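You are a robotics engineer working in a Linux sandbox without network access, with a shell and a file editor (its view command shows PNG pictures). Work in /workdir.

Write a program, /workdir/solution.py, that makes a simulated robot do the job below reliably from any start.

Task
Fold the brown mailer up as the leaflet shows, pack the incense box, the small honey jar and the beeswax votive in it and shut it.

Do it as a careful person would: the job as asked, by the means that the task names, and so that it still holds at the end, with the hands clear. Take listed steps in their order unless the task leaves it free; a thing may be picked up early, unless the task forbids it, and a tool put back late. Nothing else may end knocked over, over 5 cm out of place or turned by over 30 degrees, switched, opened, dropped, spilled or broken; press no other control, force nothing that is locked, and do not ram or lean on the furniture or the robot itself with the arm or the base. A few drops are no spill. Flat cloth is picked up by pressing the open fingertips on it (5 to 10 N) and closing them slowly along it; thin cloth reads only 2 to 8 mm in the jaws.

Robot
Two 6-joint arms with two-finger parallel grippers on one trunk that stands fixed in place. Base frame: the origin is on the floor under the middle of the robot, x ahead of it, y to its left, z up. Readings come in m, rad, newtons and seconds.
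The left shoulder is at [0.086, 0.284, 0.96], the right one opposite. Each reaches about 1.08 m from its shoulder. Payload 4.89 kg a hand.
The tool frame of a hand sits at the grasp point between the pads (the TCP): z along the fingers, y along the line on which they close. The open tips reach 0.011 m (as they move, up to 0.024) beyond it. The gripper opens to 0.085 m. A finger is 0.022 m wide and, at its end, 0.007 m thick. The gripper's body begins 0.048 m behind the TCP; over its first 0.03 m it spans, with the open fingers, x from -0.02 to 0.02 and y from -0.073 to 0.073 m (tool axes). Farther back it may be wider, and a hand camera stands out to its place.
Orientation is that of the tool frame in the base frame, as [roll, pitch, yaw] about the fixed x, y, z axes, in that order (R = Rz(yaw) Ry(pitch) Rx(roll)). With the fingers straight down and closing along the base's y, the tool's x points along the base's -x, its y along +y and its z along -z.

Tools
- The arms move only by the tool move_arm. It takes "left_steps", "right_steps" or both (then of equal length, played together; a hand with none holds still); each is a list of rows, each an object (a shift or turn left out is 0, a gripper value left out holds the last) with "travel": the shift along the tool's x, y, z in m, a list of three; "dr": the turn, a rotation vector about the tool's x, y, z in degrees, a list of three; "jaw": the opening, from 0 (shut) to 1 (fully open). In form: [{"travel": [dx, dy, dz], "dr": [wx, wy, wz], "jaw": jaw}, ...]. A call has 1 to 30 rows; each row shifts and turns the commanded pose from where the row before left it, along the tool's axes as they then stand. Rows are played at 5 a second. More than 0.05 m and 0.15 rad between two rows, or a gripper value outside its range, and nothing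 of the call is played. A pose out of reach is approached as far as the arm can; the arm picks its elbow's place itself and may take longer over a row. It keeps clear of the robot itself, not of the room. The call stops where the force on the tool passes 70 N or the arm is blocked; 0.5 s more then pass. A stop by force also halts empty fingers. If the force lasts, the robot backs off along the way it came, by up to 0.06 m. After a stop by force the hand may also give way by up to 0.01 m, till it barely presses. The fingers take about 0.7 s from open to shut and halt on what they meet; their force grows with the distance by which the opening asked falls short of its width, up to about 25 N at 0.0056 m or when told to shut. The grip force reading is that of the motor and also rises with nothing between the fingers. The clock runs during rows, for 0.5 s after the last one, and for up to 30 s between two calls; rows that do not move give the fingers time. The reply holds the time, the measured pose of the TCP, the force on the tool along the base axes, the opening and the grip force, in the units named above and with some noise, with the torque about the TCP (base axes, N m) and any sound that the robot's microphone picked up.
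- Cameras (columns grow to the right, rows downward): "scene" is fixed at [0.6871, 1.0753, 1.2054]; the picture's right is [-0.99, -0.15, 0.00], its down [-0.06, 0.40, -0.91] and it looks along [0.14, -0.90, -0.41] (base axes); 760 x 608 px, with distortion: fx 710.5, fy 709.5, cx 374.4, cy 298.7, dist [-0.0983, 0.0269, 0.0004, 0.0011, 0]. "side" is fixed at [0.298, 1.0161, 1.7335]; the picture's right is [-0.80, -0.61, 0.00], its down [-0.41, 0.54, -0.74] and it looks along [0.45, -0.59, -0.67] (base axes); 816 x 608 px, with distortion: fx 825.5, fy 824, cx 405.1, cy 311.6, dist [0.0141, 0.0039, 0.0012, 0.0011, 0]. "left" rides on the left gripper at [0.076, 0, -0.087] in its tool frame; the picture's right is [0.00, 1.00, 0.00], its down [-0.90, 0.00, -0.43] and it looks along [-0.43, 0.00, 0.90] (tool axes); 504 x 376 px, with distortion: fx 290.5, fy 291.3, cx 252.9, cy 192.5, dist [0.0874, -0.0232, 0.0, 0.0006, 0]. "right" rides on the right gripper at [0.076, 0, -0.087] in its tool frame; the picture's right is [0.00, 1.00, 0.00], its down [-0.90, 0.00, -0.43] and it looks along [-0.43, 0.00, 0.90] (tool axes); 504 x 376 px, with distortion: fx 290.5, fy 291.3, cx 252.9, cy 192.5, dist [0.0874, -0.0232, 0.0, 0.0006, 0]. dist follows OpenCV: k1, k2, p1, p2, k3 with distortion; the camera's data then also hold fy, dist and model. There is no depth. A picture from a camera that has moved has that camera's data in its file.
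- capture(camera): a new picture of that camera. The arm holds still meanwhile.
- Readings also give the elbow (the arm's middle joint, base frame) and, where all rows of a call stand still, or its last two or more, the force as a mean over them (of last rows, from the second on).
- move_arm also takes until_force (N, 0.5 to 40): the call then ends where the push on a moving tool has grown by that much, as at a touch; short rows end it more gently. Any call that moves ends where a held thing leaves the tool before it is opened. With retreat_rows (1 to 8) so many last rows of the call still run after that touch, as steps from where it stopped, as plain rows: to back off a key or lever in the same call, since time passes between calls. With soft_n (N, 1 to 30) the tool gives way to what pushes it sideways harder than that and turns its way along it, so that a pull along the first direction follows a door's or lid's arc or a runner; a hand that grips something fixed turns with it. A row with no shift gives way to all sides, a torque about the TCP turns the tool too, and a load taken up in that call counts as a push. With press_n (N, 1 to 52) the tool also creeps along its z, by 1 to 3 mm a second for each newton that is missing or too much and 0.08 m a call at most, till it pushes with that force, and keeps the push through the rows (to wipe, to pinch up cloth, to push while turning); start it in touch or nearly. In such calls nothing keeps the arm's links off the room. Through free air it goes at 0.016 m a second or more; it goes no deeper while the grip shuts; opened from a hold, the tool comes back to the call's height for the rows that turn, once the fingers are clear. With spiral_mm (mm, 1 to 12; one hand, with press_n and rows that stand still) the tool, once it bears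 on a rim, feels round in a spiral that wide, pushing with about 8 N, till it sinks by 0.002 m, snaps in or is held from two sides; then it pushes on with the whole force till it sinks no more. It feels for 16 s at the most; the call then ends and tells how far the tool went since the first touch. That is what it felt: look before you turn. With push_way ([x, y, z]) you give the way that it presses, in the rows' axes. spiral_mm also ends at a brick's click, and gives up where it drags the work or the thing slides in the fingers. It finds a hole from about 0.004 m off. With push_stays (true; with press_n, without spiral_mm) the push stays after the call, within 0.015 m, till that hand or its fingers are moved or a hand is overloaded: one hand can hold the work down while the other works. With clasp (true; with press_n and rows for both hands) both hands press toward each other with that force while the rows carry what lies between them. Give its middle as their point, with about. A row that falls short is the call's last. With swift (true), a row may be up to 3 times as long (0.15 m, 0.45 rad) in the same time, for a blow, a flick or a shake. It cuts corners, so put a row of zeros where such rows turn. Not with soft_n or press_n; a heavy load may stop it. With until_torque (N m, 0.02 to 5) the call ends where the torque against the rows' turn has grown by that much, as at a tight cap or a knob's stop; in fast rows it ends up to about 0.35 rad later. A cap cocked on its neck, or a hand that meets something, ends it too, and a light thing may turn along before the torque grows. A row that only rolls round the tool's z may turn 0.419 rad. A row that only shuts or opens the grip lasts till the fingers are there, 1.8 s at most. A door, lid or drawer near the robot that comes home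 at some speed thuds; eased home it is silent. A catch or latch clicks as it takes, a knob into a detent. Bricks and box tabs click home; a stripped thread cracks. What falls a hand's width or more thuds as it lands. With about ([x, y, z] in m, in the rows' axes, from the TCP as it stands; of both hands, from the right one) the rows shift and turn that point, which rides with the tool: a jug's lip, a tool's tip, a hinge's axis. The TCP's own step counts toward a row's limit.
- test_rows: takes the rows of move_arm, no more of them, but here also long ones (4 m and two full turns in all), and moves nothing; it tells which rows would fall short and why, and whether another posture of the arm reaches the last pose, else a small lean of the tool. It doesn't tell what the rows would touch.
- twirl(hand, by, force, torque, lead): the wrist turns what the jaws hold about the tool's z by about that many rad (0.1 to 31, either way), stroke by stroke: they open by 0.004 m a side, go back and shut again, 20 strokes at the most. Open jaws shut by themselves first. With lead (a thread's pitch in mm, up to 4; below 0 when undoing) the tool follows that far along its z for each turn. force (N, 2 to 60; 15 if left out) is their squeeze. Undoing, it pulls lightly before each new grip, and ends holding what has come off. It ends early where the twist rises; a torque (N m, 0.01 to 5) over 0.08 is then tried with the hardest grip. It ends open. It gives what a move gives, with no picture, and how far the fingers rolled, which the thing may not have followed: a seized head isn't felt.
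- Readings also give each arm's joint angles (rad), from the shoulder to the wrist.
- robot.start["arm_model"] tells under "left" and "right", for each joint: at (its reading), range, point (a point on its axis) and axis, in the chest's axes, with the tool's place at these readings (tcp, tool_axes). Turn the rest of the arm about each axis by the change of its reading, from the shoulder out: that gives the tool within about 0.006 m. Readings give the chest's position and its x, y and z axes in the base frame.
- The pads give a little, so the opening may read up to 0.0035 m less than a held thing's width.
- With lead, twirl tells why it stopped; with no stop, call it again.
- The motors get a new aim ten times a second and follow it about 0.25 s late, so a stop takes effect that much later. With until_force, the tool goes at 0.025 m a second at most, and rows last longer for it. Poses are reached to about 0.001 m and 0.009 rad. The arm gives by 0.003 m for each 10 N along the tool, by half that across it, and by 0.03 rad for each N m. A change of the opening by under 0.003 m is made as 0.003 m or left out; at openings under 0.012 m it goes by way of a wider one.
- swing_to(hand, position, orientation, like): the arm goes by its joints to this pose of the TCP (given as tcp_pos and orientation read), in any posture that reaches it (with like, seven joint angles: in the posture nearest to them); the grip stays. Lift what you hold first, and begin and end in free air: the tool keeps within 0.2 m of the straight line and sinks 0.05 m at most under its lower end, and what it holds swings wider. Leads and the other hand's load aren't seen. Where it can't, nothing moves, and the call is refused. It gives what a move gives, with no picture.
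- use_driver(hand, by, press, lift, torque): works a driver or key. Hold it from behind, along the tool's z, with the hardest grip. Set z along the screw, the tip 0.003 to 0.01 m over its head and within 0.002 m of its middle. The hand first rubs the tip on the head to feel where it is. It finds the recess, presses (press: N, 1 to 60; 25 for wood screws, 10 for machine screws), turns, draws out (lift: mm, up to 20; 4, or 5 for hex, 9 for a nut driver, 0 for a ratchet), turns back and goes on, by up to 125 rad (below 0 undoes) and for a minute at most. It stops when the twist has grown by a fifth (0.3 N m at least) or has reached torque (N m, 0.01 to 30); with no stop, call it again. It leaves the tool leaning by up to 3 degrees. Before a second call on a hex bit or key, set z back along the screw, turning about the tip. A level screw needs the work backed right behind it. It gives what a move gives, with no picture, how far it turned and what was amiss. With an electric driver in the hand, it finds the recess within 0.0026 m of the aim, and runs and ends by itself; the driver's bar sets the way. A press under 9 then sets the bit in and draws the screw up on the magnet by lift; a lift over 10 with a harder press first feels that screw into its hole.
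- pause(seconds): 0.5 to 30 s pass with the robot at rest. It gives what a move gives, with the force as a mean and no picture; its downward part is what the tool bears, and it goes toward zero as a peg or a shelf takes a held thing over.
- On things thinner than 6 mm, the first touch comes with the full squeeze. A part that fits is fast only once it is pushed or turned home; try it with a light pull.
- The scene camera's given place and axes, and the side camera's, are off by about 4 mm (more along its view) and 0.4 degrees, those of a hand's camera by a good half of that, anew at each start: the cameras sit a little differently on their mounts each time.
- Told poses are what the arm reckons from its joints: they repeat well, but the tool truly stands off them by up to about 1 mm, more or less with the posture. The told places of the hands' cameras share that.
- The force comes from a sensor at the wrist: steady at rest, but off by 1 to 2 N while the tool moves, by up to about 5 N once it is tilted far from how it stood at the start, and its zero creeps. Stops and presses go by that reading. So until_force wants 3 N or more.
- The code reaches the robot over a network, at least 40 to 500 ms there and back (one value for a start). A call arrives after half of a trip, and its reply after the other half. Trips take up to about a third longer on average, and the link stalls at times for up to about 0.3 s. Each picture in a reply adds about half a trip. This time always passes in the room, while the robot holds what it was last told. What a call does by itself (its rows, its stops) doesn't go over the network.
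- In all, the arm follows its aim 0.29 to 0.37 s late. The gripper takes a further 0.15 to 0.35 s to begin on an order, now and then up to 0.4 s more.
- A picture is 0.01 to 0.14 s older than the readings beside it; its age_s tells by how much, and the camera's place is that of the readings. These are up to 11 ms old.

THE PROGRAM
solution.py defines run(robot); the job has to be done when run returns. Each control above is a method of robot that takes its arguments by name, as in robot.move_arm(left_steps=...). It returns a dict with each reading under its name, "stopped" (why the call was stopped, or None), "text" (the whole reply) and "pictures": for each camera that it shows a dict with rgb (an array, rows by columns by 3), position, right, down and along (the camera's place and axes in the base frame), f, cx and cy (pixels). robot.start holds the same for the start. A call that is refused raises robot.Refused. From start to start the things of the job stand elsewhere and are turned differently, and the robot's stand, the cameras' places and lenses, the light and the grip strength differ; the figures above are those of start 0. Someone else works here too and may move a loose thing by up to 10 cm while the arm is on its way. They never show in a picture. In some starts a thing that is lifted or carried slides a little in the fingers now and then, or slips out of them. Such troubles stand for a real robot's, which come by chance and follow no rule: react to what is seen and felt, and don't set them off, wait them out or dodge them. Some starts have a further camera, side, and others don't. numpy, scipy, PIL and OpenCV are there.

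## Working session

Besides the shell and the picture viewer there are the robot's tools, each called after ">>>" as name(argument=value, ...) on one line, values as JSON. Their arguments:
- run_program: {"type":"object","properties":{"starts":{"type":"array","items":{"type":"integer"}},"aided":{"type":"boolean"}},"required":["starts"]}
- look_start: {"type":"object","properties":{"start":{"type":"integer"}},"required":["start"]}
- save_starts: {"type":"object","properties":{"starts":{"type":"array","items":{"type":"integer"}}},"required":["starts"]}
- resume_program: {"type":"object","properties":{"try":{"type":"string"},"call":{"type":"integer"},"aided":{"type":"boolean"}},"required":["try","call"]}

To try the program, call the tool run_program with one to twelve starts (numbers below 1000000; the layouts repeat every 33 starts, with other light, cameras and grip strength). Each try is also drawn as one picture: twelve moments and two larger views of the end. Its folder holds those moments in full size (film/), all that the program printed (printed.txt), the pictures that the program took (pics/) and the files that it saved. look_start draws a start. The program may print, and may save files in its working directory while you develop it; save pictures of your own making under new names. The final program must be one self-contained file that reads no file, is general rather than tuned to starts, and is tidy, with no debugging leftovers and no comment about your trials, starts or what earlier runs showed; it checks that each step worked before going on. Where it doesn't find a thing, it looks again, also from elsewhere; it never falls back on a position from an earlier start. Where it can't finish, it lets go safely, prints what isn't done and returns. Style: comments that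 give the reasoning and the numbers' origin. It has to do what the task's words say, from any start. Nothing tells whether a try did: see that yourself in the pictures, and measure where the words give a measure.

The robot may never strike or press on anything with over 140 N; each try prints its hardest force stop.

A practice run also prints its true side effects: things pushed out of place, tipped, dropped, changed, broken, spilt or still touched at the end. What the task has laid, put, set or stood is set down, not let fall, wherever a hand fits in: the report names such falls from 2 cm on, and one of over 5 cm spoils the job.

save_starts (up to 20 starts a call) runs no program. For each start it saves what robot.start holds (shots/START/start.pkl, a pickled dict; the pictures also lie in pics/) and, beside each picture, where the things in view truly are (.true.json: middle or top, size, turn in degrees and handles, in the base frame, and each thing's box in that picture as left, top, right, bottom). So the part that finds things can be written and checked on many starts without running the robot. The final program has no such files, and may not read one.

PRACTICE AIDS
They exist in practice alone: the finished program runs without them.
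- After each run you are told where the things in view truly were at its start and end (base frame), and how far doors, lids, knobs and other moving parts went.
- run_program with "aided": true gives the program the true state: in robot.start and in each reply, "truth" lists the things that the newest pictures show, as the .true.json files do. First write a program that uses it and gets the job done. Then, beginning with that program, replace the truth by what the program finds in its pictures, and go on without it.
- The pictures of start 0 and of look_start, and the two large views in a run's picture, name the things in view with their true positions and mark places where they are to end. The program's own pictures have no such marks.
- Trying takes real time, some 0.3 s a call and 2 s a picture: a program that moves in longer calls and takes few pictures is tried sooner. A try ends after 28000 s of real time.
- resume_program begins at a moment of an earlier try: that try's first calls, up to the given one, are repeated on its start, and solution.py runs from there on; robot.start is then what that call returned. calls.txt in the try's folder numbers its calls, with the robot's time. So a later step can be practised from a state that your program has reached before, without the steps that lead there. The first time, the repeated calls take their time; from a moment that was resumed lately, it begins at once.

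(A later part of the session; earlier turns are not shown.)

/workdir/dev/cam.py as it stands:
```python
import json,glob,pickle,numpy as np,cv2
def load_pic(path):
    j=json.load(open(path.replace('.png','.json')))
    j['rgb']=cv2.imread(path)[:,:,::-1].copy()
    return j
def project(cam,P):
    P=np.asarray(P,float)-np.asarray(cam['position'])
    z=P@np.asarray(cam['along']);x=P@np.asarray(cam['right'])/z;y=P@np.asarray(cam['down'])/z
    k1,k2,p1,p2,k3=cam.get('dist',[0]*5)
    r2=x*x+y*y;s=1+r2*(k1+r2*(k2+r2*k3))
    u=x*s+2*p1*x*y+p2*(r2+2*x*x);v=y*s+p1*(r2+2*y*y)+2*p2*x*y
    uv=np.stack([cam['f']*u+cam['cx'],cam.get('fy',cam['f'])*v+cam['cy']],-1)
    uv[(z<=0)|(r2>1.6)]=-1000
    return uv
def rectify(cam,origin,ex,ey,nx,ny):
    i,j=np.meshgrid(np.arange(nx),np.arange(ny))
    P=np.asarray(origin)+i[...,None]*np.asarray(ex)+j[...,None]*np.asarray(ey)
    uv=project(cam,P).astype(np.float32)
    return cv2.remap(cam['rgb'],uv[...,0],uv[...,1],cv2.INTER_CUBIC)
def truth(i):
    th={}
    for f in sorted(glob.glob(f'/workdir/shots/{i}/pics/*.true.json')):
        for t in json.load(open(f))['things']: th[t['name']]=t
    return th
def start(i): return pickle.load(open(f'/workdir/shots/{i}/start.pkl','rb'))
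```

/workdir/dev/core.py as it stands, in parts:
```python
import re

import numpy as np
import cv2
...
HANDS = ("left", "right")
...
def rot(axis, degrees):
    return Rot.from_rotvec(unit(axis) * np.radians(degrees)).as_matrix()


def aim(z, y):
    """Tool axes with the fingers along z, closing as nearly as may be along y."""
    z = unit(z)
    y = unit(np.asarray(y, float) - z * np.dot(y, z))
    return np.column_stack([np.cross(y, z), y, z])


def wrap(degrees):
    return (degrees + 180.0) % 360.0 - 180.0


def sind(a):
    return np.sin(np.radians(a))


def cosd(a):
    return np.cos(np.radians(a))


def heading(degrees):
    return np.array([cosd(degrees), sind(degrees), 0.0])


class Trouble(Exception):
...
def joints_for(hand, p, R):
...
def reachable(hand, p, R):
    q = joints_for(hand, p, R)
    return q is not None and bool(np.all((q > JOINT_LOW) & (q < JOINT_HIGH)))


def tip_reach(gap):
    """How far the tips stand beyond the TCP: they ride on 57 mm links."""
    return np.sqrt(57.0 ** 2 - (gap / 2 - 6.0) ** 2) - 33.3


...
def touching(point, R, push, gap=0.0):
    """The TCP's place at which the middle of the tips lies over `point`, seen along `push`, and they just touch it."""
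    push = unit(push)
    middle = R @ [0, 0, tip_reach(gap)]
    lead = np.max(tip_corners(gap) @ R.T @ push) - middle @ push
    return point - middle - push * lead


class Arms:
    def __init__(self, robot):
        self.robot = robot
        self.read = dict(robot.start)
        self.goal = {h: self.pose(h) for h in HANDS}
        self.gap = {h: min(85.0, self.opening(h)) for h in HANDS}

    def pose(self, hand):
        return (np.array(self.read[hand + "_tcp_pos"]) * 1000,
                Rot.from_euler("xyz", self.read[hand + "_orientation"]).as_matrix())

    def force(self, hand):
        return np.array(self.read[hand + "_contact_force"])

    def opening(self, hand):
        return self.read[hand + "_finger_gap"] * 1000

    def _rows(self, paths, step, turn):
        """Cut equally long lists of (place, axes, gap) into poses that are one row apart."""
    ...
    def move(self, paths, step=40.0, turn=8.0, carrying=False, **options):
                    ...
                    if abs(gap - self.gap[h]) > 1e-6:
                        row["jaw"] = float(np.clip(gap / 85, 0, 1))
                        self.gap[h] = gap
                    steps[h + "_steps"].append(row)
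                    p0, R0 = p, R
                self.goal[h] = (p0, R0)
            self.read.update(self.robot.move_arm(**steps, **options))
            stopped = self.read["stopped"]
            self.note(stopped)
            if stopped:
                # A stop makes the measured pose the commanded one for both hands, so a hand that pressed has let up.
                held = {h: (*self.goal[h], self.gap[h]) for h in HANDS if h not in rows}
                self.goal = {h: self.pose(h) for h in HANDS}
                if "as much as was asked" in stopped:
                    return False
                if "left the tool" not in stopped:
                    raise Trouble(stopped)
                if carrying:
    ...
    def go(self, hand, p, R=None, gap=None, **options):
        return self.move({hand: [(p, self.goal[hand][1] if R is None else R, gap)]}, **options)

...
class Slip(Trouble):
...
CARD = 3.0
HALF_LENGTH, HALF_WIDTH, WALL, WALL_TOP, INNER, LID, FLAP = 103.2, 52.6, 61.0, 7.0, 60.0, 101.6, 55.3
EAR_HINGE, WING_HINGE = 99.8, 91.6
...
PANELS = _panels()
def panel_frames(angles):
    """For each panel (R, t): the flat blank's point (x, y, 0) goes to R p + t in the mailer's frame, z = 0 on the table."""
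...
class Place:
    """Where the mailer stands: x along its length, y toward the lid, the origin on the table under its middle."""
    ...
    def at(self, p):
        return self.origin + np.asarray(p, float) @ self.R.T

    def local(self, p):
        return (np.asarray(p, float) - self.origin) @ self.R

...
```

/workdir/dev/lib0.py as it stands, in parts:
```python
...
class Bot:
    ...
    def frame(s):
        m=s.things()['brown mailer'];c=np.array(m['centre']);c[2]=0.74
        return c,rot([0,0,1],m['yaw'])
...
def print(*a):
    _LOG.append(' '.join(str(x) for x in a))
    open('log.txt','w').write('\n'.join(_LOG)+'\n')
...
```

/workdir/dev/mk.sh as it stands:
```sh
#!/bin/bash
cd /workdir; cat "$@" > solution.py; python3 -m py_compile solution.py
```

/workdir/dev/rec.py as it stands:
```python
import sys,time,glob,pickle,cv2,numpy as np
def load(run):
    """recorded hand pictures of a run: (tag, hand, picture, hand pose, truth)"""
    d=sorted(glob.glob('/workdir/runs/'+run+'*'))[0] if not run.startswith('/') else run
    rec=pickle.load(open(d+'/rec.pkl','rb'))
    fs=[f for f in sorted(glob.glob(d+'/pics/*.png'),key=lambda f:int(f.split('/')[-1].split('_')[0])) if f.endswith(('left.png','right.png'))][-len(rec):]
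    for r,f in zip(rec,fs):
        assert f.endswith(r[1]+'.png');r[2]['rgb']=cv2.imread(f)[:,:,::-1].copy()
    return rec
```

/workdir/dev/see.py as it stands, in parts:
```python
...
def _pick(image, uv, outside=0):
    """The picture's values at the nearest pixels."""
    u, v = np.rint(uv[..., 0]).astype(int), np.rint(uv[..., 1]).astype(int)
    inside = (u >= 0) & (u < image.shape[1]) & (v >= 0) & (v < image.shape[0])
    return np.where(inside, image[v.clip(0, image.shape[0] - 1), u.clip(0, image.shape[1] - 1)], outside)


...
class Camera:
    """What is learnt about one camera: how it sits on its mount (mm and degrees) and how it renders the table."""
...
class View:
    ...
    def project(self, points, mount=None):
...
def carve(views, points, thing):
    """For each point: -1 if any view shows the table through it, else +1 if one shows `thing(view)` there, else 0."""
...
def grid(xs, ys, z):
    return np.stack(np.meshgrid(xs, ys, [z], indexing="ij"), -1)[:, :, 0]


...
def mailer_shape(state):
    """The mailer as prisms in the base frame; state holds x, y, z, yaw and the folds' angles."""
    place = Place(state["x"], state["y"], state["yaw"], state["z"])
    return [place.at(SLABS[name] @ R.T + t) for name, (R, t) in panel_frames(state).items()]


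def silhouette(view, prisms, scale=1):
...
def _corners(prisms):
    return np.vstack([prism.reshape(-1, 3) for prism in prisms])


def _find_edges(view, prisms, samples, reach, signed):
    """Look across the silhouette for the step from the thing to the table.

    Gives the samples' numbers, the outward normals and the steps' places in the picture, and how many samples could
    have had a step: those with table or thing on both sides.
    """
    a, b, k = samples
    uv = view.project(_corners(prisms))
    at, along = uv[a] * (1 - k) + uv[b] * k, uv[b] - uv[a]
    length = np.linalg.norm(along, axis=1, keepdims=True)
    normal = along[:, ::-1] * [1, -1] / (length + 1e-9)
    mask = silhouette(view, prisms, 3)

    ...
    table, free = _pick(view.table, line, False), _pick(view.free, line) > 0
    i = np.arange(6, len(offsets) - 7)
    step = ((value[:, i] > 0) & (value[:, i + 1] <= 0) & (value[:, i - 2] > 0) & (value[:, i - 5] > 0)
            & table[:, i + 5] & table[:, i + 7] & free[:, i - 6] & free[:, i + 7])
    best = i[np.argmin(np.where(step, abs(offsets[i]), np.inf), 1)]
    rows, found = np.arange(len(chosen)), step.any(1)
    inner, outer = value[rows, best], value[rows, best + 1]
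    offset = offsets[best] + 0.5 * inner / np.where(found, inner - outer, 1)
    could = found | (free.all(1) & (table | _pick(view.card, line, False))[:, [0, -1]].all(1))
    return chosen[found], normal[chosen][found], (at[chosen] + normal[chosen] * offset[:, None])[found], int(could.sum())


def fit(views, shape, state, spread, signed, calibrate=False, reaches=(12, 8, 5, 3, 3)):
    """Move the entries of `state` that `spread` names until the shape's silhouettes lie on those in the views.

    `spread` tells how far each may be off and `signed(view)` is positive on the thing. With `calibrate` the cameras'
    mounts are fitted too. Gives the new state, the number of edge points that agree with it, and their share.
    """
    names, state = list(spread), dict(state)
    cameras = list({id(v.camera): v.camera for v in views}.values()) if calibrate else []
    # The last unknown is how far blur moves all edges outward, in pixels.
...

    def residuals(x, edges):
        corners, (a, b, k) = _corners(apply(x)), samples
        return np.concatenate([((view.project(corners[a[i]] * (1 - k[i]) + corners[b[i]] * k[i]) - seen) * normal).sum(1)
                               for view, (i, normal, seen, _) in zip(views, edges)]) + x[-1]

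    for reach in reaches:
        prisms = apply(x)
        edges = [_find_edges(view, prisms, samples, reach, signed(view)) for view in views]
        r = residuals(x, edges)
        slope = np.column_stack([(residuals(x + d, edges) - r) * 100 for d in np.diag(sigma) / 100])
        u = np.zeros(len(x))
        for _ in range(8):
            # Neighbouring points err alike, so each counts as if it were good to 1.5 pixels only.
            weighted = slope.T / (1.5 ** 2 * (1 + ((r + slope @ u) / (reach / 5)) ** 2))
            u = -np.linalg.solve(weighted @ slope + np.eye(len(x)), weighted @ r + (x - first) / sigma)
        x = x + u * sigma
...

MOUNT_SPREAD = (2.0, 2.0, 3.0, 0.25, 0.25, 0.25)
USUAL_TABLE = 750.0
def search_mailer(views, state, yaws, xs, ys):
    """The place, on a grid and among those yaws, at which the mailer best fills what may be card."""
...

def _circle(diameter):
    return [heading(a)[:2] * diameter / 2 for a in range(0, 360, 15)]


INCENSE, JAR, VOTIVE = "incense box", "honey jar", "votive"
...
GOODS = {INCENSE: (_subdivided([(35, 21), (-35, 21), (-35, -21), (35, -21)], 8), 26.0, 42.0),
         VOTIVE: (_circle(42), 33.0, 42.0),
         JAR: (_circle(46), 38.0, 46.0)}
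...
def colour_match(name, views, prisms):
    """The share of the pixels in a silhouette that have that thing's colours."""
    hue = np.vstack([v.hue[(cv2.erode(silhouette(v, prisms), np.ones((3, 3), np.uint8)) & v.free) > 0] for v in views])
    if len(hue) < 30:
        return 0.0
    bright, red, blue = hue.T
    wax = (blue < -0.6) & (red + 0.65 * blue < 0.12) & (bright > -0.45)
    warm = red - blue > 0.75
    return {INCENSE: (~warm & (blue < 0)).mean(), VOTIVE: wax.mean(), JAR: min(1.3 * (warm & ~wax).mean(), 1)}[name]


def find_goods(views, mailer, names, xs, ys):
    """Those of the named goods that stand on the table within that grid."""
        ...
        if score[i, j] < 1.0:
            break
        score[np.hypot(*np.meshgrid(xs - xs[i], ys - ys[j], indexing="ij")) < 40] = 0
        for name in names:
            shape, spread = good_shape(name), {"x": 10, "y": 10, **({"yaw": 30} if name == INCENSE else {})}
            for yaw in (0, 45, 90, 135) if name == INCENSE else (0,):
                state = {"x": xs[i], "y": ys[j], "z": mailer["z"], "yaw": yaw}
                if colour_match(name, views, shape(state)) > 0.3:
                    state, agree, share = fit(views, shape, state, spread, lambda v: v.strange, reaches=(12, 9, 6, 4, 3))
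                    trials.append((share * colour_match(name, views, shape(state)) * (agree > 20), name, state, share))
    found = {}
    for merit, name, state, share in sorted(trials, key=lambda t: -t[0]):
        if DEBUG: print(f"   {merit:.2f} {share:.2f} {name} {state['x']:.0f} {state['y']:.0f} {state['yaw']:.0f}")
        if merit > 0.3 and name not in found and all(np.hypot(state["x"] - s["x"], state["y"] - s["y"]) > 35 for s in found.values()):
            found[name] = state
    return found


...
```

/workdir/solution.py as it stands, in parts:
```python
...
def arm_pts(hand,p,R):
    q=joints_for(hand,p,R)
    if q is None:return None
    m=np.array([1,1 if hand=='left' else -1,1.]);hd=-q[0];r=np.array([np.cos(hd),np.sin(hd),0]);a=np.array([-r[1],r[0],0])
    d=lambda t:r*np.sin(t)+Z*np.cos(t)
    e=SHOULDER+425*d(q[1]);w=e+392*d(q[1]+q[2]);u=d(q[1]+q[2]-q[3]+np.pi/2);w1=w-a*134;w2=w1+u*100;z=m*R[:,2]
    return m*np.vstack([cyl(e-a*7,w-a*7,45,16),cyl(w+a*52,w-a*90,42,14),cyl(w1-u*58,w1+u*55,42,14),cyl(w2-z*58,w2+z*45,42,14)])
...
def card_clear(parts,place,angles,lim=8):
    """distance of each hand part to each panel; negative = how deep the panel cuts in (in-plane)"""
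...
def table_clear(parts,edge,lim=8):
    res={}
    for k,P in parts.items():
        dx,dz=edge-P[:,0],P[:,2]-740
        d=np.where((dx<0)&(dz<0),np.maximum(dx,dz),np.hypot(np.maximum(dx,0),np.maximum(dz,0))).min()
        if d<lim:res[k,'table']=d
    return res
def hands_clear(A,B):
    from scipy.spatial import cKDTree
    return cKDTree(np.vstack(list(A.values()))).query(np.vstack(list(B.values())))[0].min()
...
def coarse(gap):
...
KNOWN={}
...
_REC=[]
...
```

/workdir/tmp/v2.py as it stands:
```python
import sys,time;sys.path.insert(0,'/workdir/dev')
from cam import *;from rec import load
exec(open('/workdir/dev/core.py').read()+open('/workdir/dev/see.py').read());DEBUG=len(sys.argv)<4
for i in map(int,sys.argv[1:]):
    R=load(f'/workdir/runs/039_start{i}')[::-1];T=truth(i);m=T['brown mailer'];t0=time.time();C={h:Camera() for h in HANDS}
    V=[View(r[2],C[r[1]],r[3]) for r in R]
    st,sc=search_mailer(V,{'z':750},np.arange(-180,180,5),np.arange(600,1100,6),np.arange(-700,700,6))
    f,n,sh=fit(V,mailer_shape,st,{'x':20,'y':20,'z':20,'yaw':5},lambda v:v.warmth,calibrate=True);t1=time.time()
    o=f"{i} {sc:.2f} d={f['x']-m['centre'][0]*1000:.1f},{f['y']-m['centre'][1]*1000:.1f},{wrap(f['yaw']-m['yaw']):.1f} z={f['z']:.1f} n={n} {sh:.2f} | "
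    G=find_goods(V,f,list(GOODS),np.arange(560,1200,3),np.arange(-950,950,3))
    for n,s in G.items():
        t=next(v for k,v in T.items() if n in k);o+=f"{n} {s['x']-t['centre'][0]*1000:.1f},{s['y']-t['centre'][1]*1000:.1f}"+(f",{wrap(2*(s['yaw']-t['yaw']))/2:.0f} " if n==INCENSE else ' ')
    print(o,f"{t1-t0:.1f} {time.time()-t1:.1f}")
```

```bash
cd /workdir && python3 - <<'E'
s=open('dev/see.py').read()
s=s.replace("def _find_edges(view, prisms, samples, reach, signed):","def _find_edges(view, prisms, samples, reach, signed, telling):")
s=s.replace('''    could = found | (free.all(1) & (table | _pick(view.card, line, False))[:, [0, -1]].all(1))
''','''    could = found | (free.all(1) & _pick(telling, line[:, -1], False))
''')
s=s.replace("have had a step: those with table or thing on both sides.","have had a step: those that have a pixel of `telling` outside them.")
s=s.replace("def fit(views, shape, state, spread, signed, calibrate","def fit(views, shape, state, spread, maps, calibrate")
s=s.replace("reach, signed(view)) for view","reach, *maps(view)) for view")
s=s.replace("fit(views, shape, state, spread, lambda v: v.strange, reaches","fit(views, shape, state, spread, lambda v: (v.strange, ~hidden[v]), reaches")
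s=s.replace("{INCENSE: (~warm & (blue < 0)).mean(), VOTIVE: wax.mean(),","{INCENSE: min(2 * green.mean(), 1), VOTIVE: min(1.3 * wax.mean(), 1),")
s=s.replace('''    warm = red - blue > 0.75
''','''    warm, green = red - blue > 0.75, (red < 0.3) & (blue < -0.06)
''')
s=s.replace('''MOUNT_SPREAD = (''','''def card_maps(view):
    return view.warmth, view.table | view.card


MOUNT_SPREAD = (''')
open('dev/see.py','w').write(s)
E
sed -i 's/lambda v:v.warmth/card_maps/' tmp/v2.py; python3 tmp/v2.py 3 14 17 27 29 31; python3 tmp/v2.py 17 29 | awk '$1>0.22'
```

```text
3 1.42 d=-2.1,-1.3,0.1 z=742.2 n=1217 0.96 | honey jar -2.1,-1.5 incense box -2.2,-2.2,0 votive -1.3,-1.4  0.6 0.4
14 1.29 d=1.3,0.1,-0.2 z=739.9 n=1033 0.94 | honey jar 1.1,0.1 incense box 1.0,-0.8,0 votive 1.9,0.2  0.6 0.4
17 1.41 d=-1.7,-0.0,-0.0 z=743.4 n=1181 0.96 | incense box -2.1,-0.1,-0 votive 0.1,0.2 honey jar -1.1,-0.4  0.6 0.4
27 1.27 d=-0.0,2.4,0.3 z=738.4 n=1208 0.94 | honey jar -0.1,2.8 incense box 0.2,1.8,0 votive 1.4,3.0  0.6 0.4
29 1.38 d=-0.4,1.8,-0.4 z=743.4 n=1222 0.98 | incense box 0.4,2.0,-0 votive 0.3,2.1 honey jar 1.0,2.8  0.5 0.4
31 1.40 d=-3.2,-3.1,-0.4 z=742.9 n=1138 0.97 | incense box -3.2,-2.6,-0 votive -1.8,-2.5 honey jar -3.4,-3.3  0.6 0.4
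   0.97 0.97 incense box 852 -2 82
   0.97 0.97 incense box 852 -2 82
   0.83 0.83 votive 916 421 0
   0.73 0.83 honey jar 1051 387 0
   0.35 0.35 incense box 865 -17 -6
   0.23 0.50 votive 1051 383 0
17 1.41 d=-1.7,-0.0,-0.0 z=743.4 n=1181 0.96 | incense box -2.1,-0.1,-0 votive 0.1,0.2 honey jar -1.1,-0.4  0.5 0.4
   0.95 0.95 incense box 858 -129 54
   0.94 0.94 incense box 859 -129 54
   0.94 0.94 incense box 858 -129 54
   0.80 0.80 votive 815 364 0
   0.79 0.93 honey jar 1015 317 0
   0.46 0.46 incense box 856 -110 146
29 1.38 d=-0.4,1.8,-0.4 z=743.4 n=1222 0.98 | incense box 0.4,2.0,-0 votive 0.3,2.1 honey jar 1.0,2.8  0.5 0.4
```

```bash
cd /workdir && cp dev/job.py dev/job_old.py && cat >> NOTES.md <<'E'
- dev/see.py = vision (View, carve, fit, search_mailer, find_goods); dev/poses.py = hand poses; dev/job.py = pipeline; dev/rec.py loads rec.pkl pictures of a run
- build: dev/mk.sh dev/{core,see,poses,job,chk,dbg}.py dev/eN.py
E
cat > dev/poses.py <<'E'


# ---------------------------------------------------------------- poses of the hands, in the mailer's frame
DOWN, ACROSS = aim(-Z, Y), aim(-Z, -Y)
LID_CREASE = np.array([0, HALF_WIDTH, WALL + CARD / 2])


def leaning(toward, degrees, roll=0.0):
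    """A hand that points down, its back end leant toward a level direction; unrolled, its camera is on that side."""
    axis = np.cross(Z, toward)
    return rot(axis, degrees) @ aim(-Z, -axis) @ rot(Z, roll)


def mirror(s, poses):
    """Poses for the mailer's +x side, taken to the side s."""
    flip = np.array([s, 1.0, 1.0])
    return [(p * flip, R * flip[:, None] * [1, s, 1], *gap) for p, R, *gap in poses]


def under_edge(fold, length, slope, x, bite=13.0):
    """The knot at which a panel's free edge lies on the fingers' upper side, `bite` from their tips."""
    d = slope - fold
    return fold, length - bite * cosd(d) + 11 * sind(d), CARD / 2 + bite * sind(d) + 11 * cosd(d), slope, x


def on_wall(fold, x, radius=54.0):
    slope = min(88.0, fold - 35.0)
    return fold, radius - 11 * sind(fold - slope), CARD / 2 + 10.5 * cosd(fold - slope), slope, x


def sweep(end, knots, step=7.0):
    """Poses of shut fingers that push the back (end = 1) or front (end = -1) wall round its crease.

    Each knot holds the wall's angle, the tips' distance from the crease along the wall and off its mid-plane, the
    slope of the hand, counted like the angle, and the tips' x.
    """
    hinge, flat, axis, poses = np.array([0, end * HALF_WIDTH, CARD / 2]), end * Y, end * X, []
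    for a, b in zip(knots, knots[1:]):
        count = int(np.ceil(max(abs(b[0] - a[0]) / step, 1)))
        for fold, radius, off, slope, x in np.linspace(a, b, count + 1)[int(bool(poses)):]:
            R = aim(-(rot(axis, slope) @ flat), axis)
            poses.append((hinge + X * x + rot(axis, fold) @ (flat * radius - Z * off) - R[:, 2] * tip_reach(0), R, 0.0))
    return poses


def ear_pose(end, fold):
    """Shut fingers low on the back (end = 1) or front (end = -1) ear."""
    k = (fold + 15) / 163
    R = leaning(heading(45 - 90 * k), 38, 45) if end > 0 else leaning(heading(70 * k - 70), 38, 90)
    along, out = heading(-end * fold), heading(end * (90 - fold))
    return touching(np.array([EAR_HINGE, end * HALF_WIDTH, 14]) + along * 38 + out * CARD / 2, R, -out), R, 0.0


def on_inner_wall(outer, top, distance):
    """A point on the inner wall's outside, that far from its crease, and the normal there."""
    R, t = panel_frames({"right outer wall": outer, "right wall top": top / 2, "right inner wall": top / 2})["right inner wall"]
    return R @ [HALF_LENGTH + WALL + WALL_TOP + distance, 0, -CARD / 2] + t, -R[:, 2]


FINGERS = np.array([[sx * x, sy * y, -back] for back in range(0, 38, 2) for sx in (-1, 1) for sy in (-1, 1)
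                    for x, y in ((11, 7), (7.5, 13 if back > 7 else 7))])


def side_pose(outer, top):
    """Shut fingers that come from the front, under the inner wall's edge at first and then on its face."""
    fold = outer + top
    point, out = on_inner_wall(outer, top, 42)
    R = leaning(heading(np.interp(fold, [15, 90], [-90, -55])), np.interp(fold, [15, 90, 195], [48, 55, 25]))
    inward = Y * np.interp(fold, [15, 90], [-46, -30])
    points = FINGERS @ R.T + inward
    lead = np.max(points[points[:, 1] > -49] @ -out)
    return point + inward + out * lead - R[:, 2] * tip_reach(0), R, 0.0


def roll_pose(outer, top, astride):
    """Open fingers, one on the inner wall, set as they must be to have the other on the outer wall at top = astride."""
    down = np.interp(astride, [110, 150], [37, 47])
    across = np.array([HALF_LENGTH + CARD / 2 + 1, 0, WALL + CARD / 2 - down]) - on_inner_wall(90, astride, down)[0]
    gap = np.linalg.norm(across)
    R = aim(np.cross(-across, Y), -across) @ rot(Y, -12)
    return on_inner_wall(outer, top, down)[0] + across / 2 - R[:, 2] * tip_reach(gap), R, gap


def flap_crease(lid):
    return LID_CREASE + rot(X, lid) @ Z * LID


def flap_pose(lid, flap, tips, x, gap=0.0):
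    """Fingers on both faces of the tuck flap, their tips that far short of its crease."""
    turn = rot(X, lid + flap)
    return flap_crease(lid) + X * x + turn @ Z * (tips + tip_reach(CARD)), turn @ ACROSS, gap


def wing_pose(fold):
    """Shut fingers on the outside of the upright lid's wing."""
    R = leaning(heading(25 - 75 * fold / 165), 50, 90)
    along, out = heading(-fold), heading(90 - fold)
    return touching(LID_CREASE + X * WING_HINGE + Z * 58 + along * 40 + out * CARD / 2, R, -out), R, 0.0


def wall_top_pose():
    """Spread fingertips on the outer edge of the side wall's top, where the lid and its wing pass them by."""
    R = leaning(X, 20)
    return np.array([HALF_LENGTH + 4.5, 0, WALL + CARD - 1]) - R[:, 2] * tip_reach(70), R, 70.0


def behind_pose(lid, on_lid, gap, lean):
    """Open fingers, leaning that much toward the front, the rear tip on the lid's outside."""
    R = rot(X, lean) @ ACROSS
    return flap_crease(lid) + rot(X, lid) @ [0, CARD / 2, -on_lid] + R @ [0, gap / 2, -tip_reach(gap)], R, gap


def astride_pose(lid, flap, on_lid, on_flap):
    """Open fingers over the flap's crease, one tip on the lid and one on the flap, each that far from the crease."""
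    rear = flap_crease(lid) + rot(X, lid) @ [0, CARD / 2, -on_lid]
    front = flap_crease(lid) + rot(X, lid + flap) @ [0, CARD / 2, on_flap]
    gap = np.linalg.norm(front - rear)
    R = aim(np.cross(X, front - rear), front - rear)
    return (rear + front) / 2 - R[:, 2] * tip_reach(gap), R, gap


GRIP_HEIGHT = {INCENSE: 17.0, VOTIVE: 22.0, JAR: 29.0}


def grasp_pose(name, foot, toward, lean, width):
    """The hand on a thing that stands at `foot`, its back end leant toward that heading."""
    R = leaning(heading(toward), lean)
    return foot + Z * GRIP_HEIGHT[name] + R[:, 2] * (8 - tip_reach(width)), R


def hand_outline(gap):
    """Points on the fingers, the knuckles, the body and the camera, in the tool frame."""
    t = tip_reach(gap)
    pairs = [(x, gap / 2 + y, t - back) for x in (-11, 0, 11) for y, back in ((0, 0), (7, 0), (13, 8), (13, 35), (31, 42))]
    pairs += [(-20, 73, -60), (20, 73, -60), (0, 40, -100), (40, 0, -100), (-55, 20, -85), (66, 16, -84), (99, 16, -84), (99, 16, -116)]
    return np.array([(x, s * y, z) for x, y, z in pairs for s in (-1, 1)])


def distance_to_path(points, path):
    """How far level points lie from a chain of straight pieces."""
    points, path = np.asarray(points, float)[..., None, :2], np.asarray(path, float)[:, :2]
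    along = path[1:] - path[:-1]
    share = (((points - path[:-1]) * along).sum(-1) / ((along ** 2).sum(-1) + 1e-9)).clip(0, 1)
    return np.linalg.norm(points - path[:-1] - share[..., None] * along, axis=-1).min(-1)
E
cat > dev/job.py <<'E'


# ---------------------------------------------------------------- the job
GIVE = 2.4   # N that the arm pushes for each mm that it is sent past a touch
PIVOT, SWEEP = np.array([0, 25.0, 0]), 258.0
FLATTEN = 162.0
SIGN = {"left": 1, "right": -1}
PACKING = {INCENSE: (-25.0, 4.0), VOTIVE: (0.0, 20.0), JAR: (50.0, -11.0)}
PACKING_LEAN = 10.0


def other(hand):
    return HANDS[hand == "left"]


class Job:
    def __init__(self, robot):
        self.robot, self.a = robot, Arms(robot)
        self.cameras = {h: Camera() for h in HANDS}
        self.mailer, self.goods, self.views = {"z": USUAL_TABLE}, {}, []
        self.edge = self.lane = None

    @property
    def table(self):
        return self.mailer["z"]

    @property
    def place(self):
        return Place(*(self.mailer[k] for k in ("x", "y", "yaw", "z")))

    def side_of(self, hand):
        """+1 if that arm is on the side of the mailer's +x."""
        return 1 if self.place.R[1, 0] * SIGN[hand] > 0 else -1

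    def hands(self):
        """The nearer arm, which gets the longer reaches, and the other one."""
        return HANDS if self.lane > 0 else HANDS[::-1]

    # ------------------------------------------------------------ moving
    def travel(self, targets, height=None):
        """Up to that height over the table, across and down again; targets is {hand: (place, axes, gap)}."""
        z = self.table + (height or (275 if self.mailer.get("back wall", 0) > 20 else 120))
        paths = {}
        for h, (p, R, gap) in targets.items():
            p0, R0 = self.a.goal[h]
            paths[h] = [(np.r_[p0[:2], max(p0[2], z)], R0), (np.r_[p[:2], max(p[2], z)], R, gap), (p, R)]
        self.a.move(paths)

    def aside(self, *hands):
        self.travel({h: (np.array([self.edge - 70, self.lane + SIGN[h] * 330, self.table + 300]), DOWN, None) for h in hands})

    def world(self, hand, poses):
        return self.place.path(mirror(self.side_of(hand), poses))

    def play(self, hand, poses, **options):
        return self.a.move({hand: self.world(hand, poses)}, **options)

    def approach(self, hand, pose, height=None):
        self.travel({hand: self.world(hand, [pose])[0]}, height)

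    def press(self, spots, force):
        """Set fingertips on the card; spots is {hand: (the TCP's place at the touch, axes, gap)}."""
        a = self.a
        self.travel({h: (p + Z * 8, R, gap) for h, (p, R, gap) in spots.items()})
        zero = {h: a.force(h) for h in spots}
        a.move({h: [(p - Z * 2, R)] for h, (p, R, _) in spots.items()}, step=4)
        for _ in range(6):
            felt = {h: a.force(h) - zero[h] for h in spots}
            if all(f[2] > 0.85 * force and np.hypot(*f[:2]) < 1.5 + 0.12 * force for f in felt.values()):
                break
            steps = {h: np.r_[f[:2] * 0.25, -min((force - f[2]) / GIVE, 4 if f[2] < 2 else 14)] for h, f in felt.items()}
            a.move({h: [(a.goal[h][0] + d, a.goal[h][1])] for h, d in steps.items()}, step=5)
        self.note("pressed", *spots)
        if any(f[2] < 0.5 * force or abs(a.pose(h)[0][2] - spots[h][0][2]) > 8 for h, f in felt.items()):
            raise Mishap("the fingertips didn't land on the card")

    def lift(self, *hands, by=40):
        a = self.a
        a.move({h: [(a.pose(h)[0] + Z * up, a.goal[h][1]) for up in (3, by)] for h in hands})

    # ------------------------------------------------------------ looking
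    def glance(self, *hands):
        a = self.a
        a.move({h: [a.goal[h]] for h in hands})
        return [View(self.robot.capture(camera=h)["pictures"][h], self.cameras[h], (*a.pose(h), a.opening(h))) for h in hands]

    def survey(self, x=656.0):
        """Four pictures from high up that cover all that the arms can reach."""
        self.views = []
        for y in (170, 520):
            self.travel({h: (np.array([x, SIGN[h] * y, self.table + 395]), leaning(-X, 7), 85.0) for h in HANDS}, 300)
            self.views += self.glance(*HANDS)
        return self.views

    def find_things(self):
        for x in (656.0, 600.0, 720.0):
            views = self.survey(x)
            guess, _ = search_mailer(views, self.mailer, np.arange(-180, 180, 5), np.arange(500, 1150, 6), np.arange(-750, 750, 6))
            state, agree, share = fit(views, mailer_shape, guess, {"x": 20, "y": 20, "z": 25, "yaw": 5}, card_maps)
            if agree > 150 and share > 0.5:
                self.mailer = state
                self.goods.update(find_goods(views, state, list(GOODS), *REACH))
                self.edge = self.edge or table_edge(views, self.table)
                if len(self.goods) == len(GOODS) and self.edge:
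                    self.lane = 100.0 * np.sign(state["y"])
                    self.note("found")
                    return
        raise Trouble("the flat mailer, the three goods and the table's edge weren't all found")

    def watch(self, shift=np.zeros(3)):
        self.travel({h: (np.array([self.edge + 121, self.lane + SIGN[h] * 115, self.table + 315]) + shift,
                         rot(X, -14 * SIGN[h]) @ DOWN, 85.0) for h in HANDS})
        return self.glance(*HANDS)

    def look(self, **choices):
        """Measure where the mailer stands and how its folds are; `choices` lists the angles that a fold may now have."""
        for shift in ((0, 0, 0), (-60, 0, 60), (40, 0, 40)):
            self.views = self.watch(np.array(shift))
            if state := locate_mailer(self.views, self.mailer, choices):
                self.mailer = state
                self.note("look")
                return
        raise Trouble("the mailer is lost from sight")

    def calibrate(self):
        """A camera's error on its mount turns with the hand, so turned views of one blank tell it from the blank's place."""
        views = list(self.views)
        for turn, y, z in ((80, 190, 190), (-80, 175, 170)):
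            self.travel({h: (np.array([self.edge + 135, self.lane + SIGN[h] * y, self.table + z]), rot(Z, -SIGN[h] * turn) @ DOWN, 85.0)
                         for h in HANDS})
            views += self.glance(*HANDS)
        state, _, share = fit(views, mailer_shape, self.mailer, {"x": 10, "y": 10, "z": 10, "yaw": 3}, card_maps, calibrate=True)
        if share < 0.7:
            for camera in self.cameras.values():
                camera.mount = np.zeros(6)
            self.look()
            return False
        self.mailer, self.edge = state, table_edge(views[:2], state["z"]) or self.edge
        self.note(f"calibrated {share:.2f}")
        return True

    # ------------------------------------------------------------ the goods
    def foot(self, name):
        return np.array([self.goods[name]["x"], self.goods[name]["y"], self.table])

    def obstacles(self, but):
        """(middle, radius, height) of what stands on the table."""
        found = [(self.foot(n), radius_of(n), GOODS[n][1]) for n in self.goods if n != but]
        if self.mailer.get("back wall", 0) > 20:
            found += [(self.place.at([x, 0, 0]), 70, 66) for x in (-55, 55)]
            found += [(self.place.at([x, HALF_WIDTH, 0]), 22, 222) for x in range(-130, 131, 26)]
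        return found

    def clearance(self, name, p, R, gap):
        points = hand_outline(gap) @ R.T + p
        return min([50, *(np.hypot(np.linalg.norm((points - c)[:, :2], axis=1) - r, np.maximum(points[:, 2] - c[2] - h, 0)).min()
                          if (np.linalg.norm((points - c)[:, :2], axis=1) > r).all() or False else
                          np.hypot(np.maximum(np.linalg.norm((points - c)[:, :2], axis=1) - r, 0), np.maximum(points[:, 2] - c[2] - h, 0)).min()
                          for c, r, h in self.obstacles(name))])

    def plan_grasp(self, name, hands, packing=False):
        """The best (hand, heading, lean, width) to take a thing with, or None; to pack, only one lean and width will do."""
        foot, yaw, width = self.foot(name), self.goods[name]["yaw"], GOODS[name][2]
        ways = [(t, width) for t in range(0, 360, 10)]
        if name == INCENSE:
            ways = [(yaw, width), (yaw + 180, width)] + ([] if packing else [(yaw + 90, 70.0), (yaw - 90, 70.0)])
        options = []
        for hand, (toward, width), lean in product(hands, ways, [PACKING_LEAN] if packing else [10, 20, 30, 38]):
            p, R = grasp_pose(name, foot, toward, lean, width)
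            if not all(reachable(hand, p + d, R) for d in (-Z * 5, R[:, 2] * 8 + Z * 55, R[:, 2] * -80 + Z * 20)):
                continue
            clear = min(self.clearance(name, p + d, R, open_gap(width)) for d in (0, R[:, 2] * -40))
            q = joints_for(hand, p, R)
            if clear > 2 and abs(q[5]) < 2.6:
                cost = lean / 12 + abs(q[5]) + max(18 - clear, 0) / 4 + (width > 60) * 1.5 + max(0.8 - q[2], 0) * 4
                options.append((cost, hand, wrap(toward), lean, width))
        return min(options)[1:] if options else None

    def find_again(self, name):
        """Search the whole table for one of the goods."""
        for x in (656.0, 600.0, 720.0):
            if found := find_goods(self.survey(x), self.mailer, [name], *REACH):
                self.goods.update(found)
                return
        raise Trouble(f"the {name} is lost from sight")

    def grasp(self, name, plan):
        """Look at the thing from close by and take it; False if it wasn't where the plan had it."""
        a, (hand, toward, lean, width) = self.a, plan
        was = self.goods[name]
        p, R = grasp_pose(name, self.foot(name), toward, lean, width)
        self.aside(other(hand))
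        self.travel({hand: (p - R[:, 2] * 80 + Z * 20, R, 85.0)})
        near = [np.arange(-150, 151, 3) + was[k] for k in "xy"]
        now = find_goods(self.glance(hand), self.mailer, [name], *near).get(name)
        if now is None:
            self.find_again(name)
            return False
        turned = wrap(2 * (now["yaw"] - was["yaw"])) / 2
        self.goods[name] = now
        self.note(f"close look at {name}")
        if np.hypot(now["x"] - was["x"], now["y"] - was["y"]) > 8 or abs(turned) > 8:
            return False
        p, R = grasp_pose(name, self.foot(name), toward + turned, lean, width)
        a.go(hand, p - R[:, 2] * 45, R, open_gap(width))
        if a.go(hand, p, step=5, until_force=6):
            a.rest(hand, width - 5, rows=4)
            self.note(f"gripped {name}", hand)
            if width - 4.2 < a.opening(hand) < width + 3:
                return True
            a.rest(hand, open_gap(width), rows=3)
        a.shift(hand, -R[:, 2] * 60)
        return False

    def carry(self, name, plan, way, toward, over=0.0):
        """Take the held thing along the level `way` and stand it at the last point, from `over` above that."""
        a, (hand, _, lean, width) = self.a, plan
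        start = self.foot(name)
        # A thing that slips should have little way to fall, so it stays low unless something stands in the way.
        crowded = any(distance_to_path(self.foot(n), [start, *way]) < 115 for n in self.goods if n != name)
        low = Z * (48 if crowded else 14)
        p0, R0 = a.goal[hand]
        stops = [point + low for point in way[:-1]] + [np.r_[way[-2][:2], way[-1][2] + over]] if over else [way[-1] + low]
        p, R = grasp_pose(name, way[-1], toward, lean, width)
        path = [(p0 + low, R0), *((p + stop - way[-1], R) for stop in stops), (p + Z * max(over, 14), R), (p + Z * 14, R)]
        a.move({hand: path[:-1]}, step=30, carrying=True)
        if a.opening(hand) < width - 4.2:
            raise Slip(f"the {name} left the fingers")
        zero = a.force(hand)[2]
        a.go(hand, p + Z * 14, step=5, until_force=6, carrying=True) and a.go(hand, p - Z * 7, step=1.5, until_force=3, carrying=True)
        self.note(f"set {name} {a.pose(hand)[0][2] - p[2]:.1f}", hand)
        return a.pose(hand)[0][2] - p[2]

    def let_go(self, hand, gap):
        a = self.a
        a.rest(hand, gap, rows=4)
        a.shift(hand, Z * 40, step=15)

    def parking_spots(self, name, keep_off):
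        """Bare spots of table, nearest first, from which the thing can be packed; keep_off(points) rules others out."""
        views, radius = self.survey() if len(self.views) < 4 else self.views, radius_of(name)
        spots = grid(np.arange(self.edge + 70, 1000, 15), np.arange(-750, 750, 15), self.table).reshape(-1, 3)
        ring = np.array([heading(t) * r for t in range(0, 360, 30) for r in (radius / 2, radius + 22)])
        good = (carve(views, spots[:, None] + ring, lambda v: ~v.table).mean(1) < -0.9) & ~keep_off(spots)
        for middle, r, _ in self.obstacles(name):
            good &= np.linalg.norm(spots - middle, axis=1) > r + radius + 55
        spots = spots[good]
        for spot in spots[np.argsort(np.linalg.norm(spots - self.foot(name), axis=1) + 0.5 * spots[:, 0])]:
            if reachable(self.hand_for(spot), *grasp_pose(name, spot + X * 25 + Z * 60, 180, PACKING_LEAN, 45)):
                yield spot

    def hand_for(self, point):
        return HANDS[int(point[1] < self.lane)]

    def park(self, name, keep_off):
        for _ in range(6):
            try:
                plans = [plan for h in HANDS if (plan := self.plan_grasp(name, [h]))]
                plans.sort(key=lambda plan: plan[0] != self.hand_for(self.foot(name)))
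                for spot, plan in product(list(self.parking_spots(name, keep_off)), plans):
                    # Held across its length, the incense box has to be set down with the hand turned aside.
                    toward = 180 if plan[3] < 60 else 90 * SIGN[plan[0]]
                    if reachable(plan[0], *grasp_pose(name, spot + Z * 50, toward, *plan[2:])) and plan[0] == self.hand_for(spot):
                        break
                else:
                    raise Trouble(f"the {name} can't be brought to a free spot")
                self.note(f"park {name} {plan} at {spot}")
                if self.grasp(name, plan):
                    self.carry(name, plan, [spot], toward)
                    self.let_go(plan[0], open_gap(plan[3]))
                    self.goods[name].update(x=spot[0], y=spot[1], yaw=0.0)
                    return
            except Slip:
                self.note("slip")
                self.let_go(plan[0], 85.0)
                self.find_again(name)
        raise Trouble(f"the {name} couldn't be moved")

    def swept(self, points, radius):
        """Which points the blank comes nearer to than that, as it slides to the lane and is turned there."""
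        turning = distance_to_path(points, [(self.edge + 100, self.lane), (self.edge + 175, self.lane)]) < SWEEP + radius
        outline = _corners(mailer_shape(self.mailer))[::3, :2]
        by = np.array([self.edge + 130, self.lane]) - self.place.at(PIVOT)[:2]
        return turning | (distance_to_path(np.asarray(points)[..., None, :2] - outline, [(0, 0), by]).min(-1) < radius)

    def clear_room(self):
        for name in sorted(GOODS, key=lambda n: self.goods[n]["x"]):
            if self.swept(self.foot(name), radius_of(name) + 12):
                self.park(name, lambda spots: self.swept(spots, radius_of(name) + 30))

    def pack(self, name):
        a = self.a
        for _ in range(6):
            hand = self.hand_for(self.foot(name))
            if not (plan := self.plan_grasp(name, [hand], packing=True)):
                self.park(name, lambda spots: abs(spots[:, 1] - self.lane) < 260)
                continue
            self.note(f"pack {name} {plan}")
            try:
                if not self.grasp(name, plan):
                    continue
                P, (x, y) = self.place, PACKING[name]
                # The hand passes the upright lid's wing on its outside, and then in front of it.
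                here, wide = P.local(self.foot(name)), self.side_of(hand) * 245
                way = [P.at([wide, here[1], 0])] * int(abs(here[0]) < 245 and here[1] > 0) + [P.at([wide, 0, 0]), P.at([wide * 0.6, 0, 0]), P.at([x, y, CARD])]
                high = self.carry(name, plan, way, P.yaw - 90, over=WALL + 9)
                self.let_go(hand, plan[3] + 6)
                del self.goods[name]
                if name == INCENSE:
                    R = leaning(-Y, PACKING_LEAN)
                    tips = [(np.array([x, y, z]) - R[:, 2] * tip_reach(0), R, 0.0) for x, z in ((14, 60), (14, 60), (14, 12), (-26, 12), (-20, 12), (-20, 70))]
                    a.move({hand: P.path(tips[:2])})
                    a.move({hand: P.path(tips[2:4])}, step=6, until_force=6)
                    self.note("pushed", hand)
                    a.move({hand: P.path(tips[4:])}, step=15)
                self.look()
                return
            except Slip:
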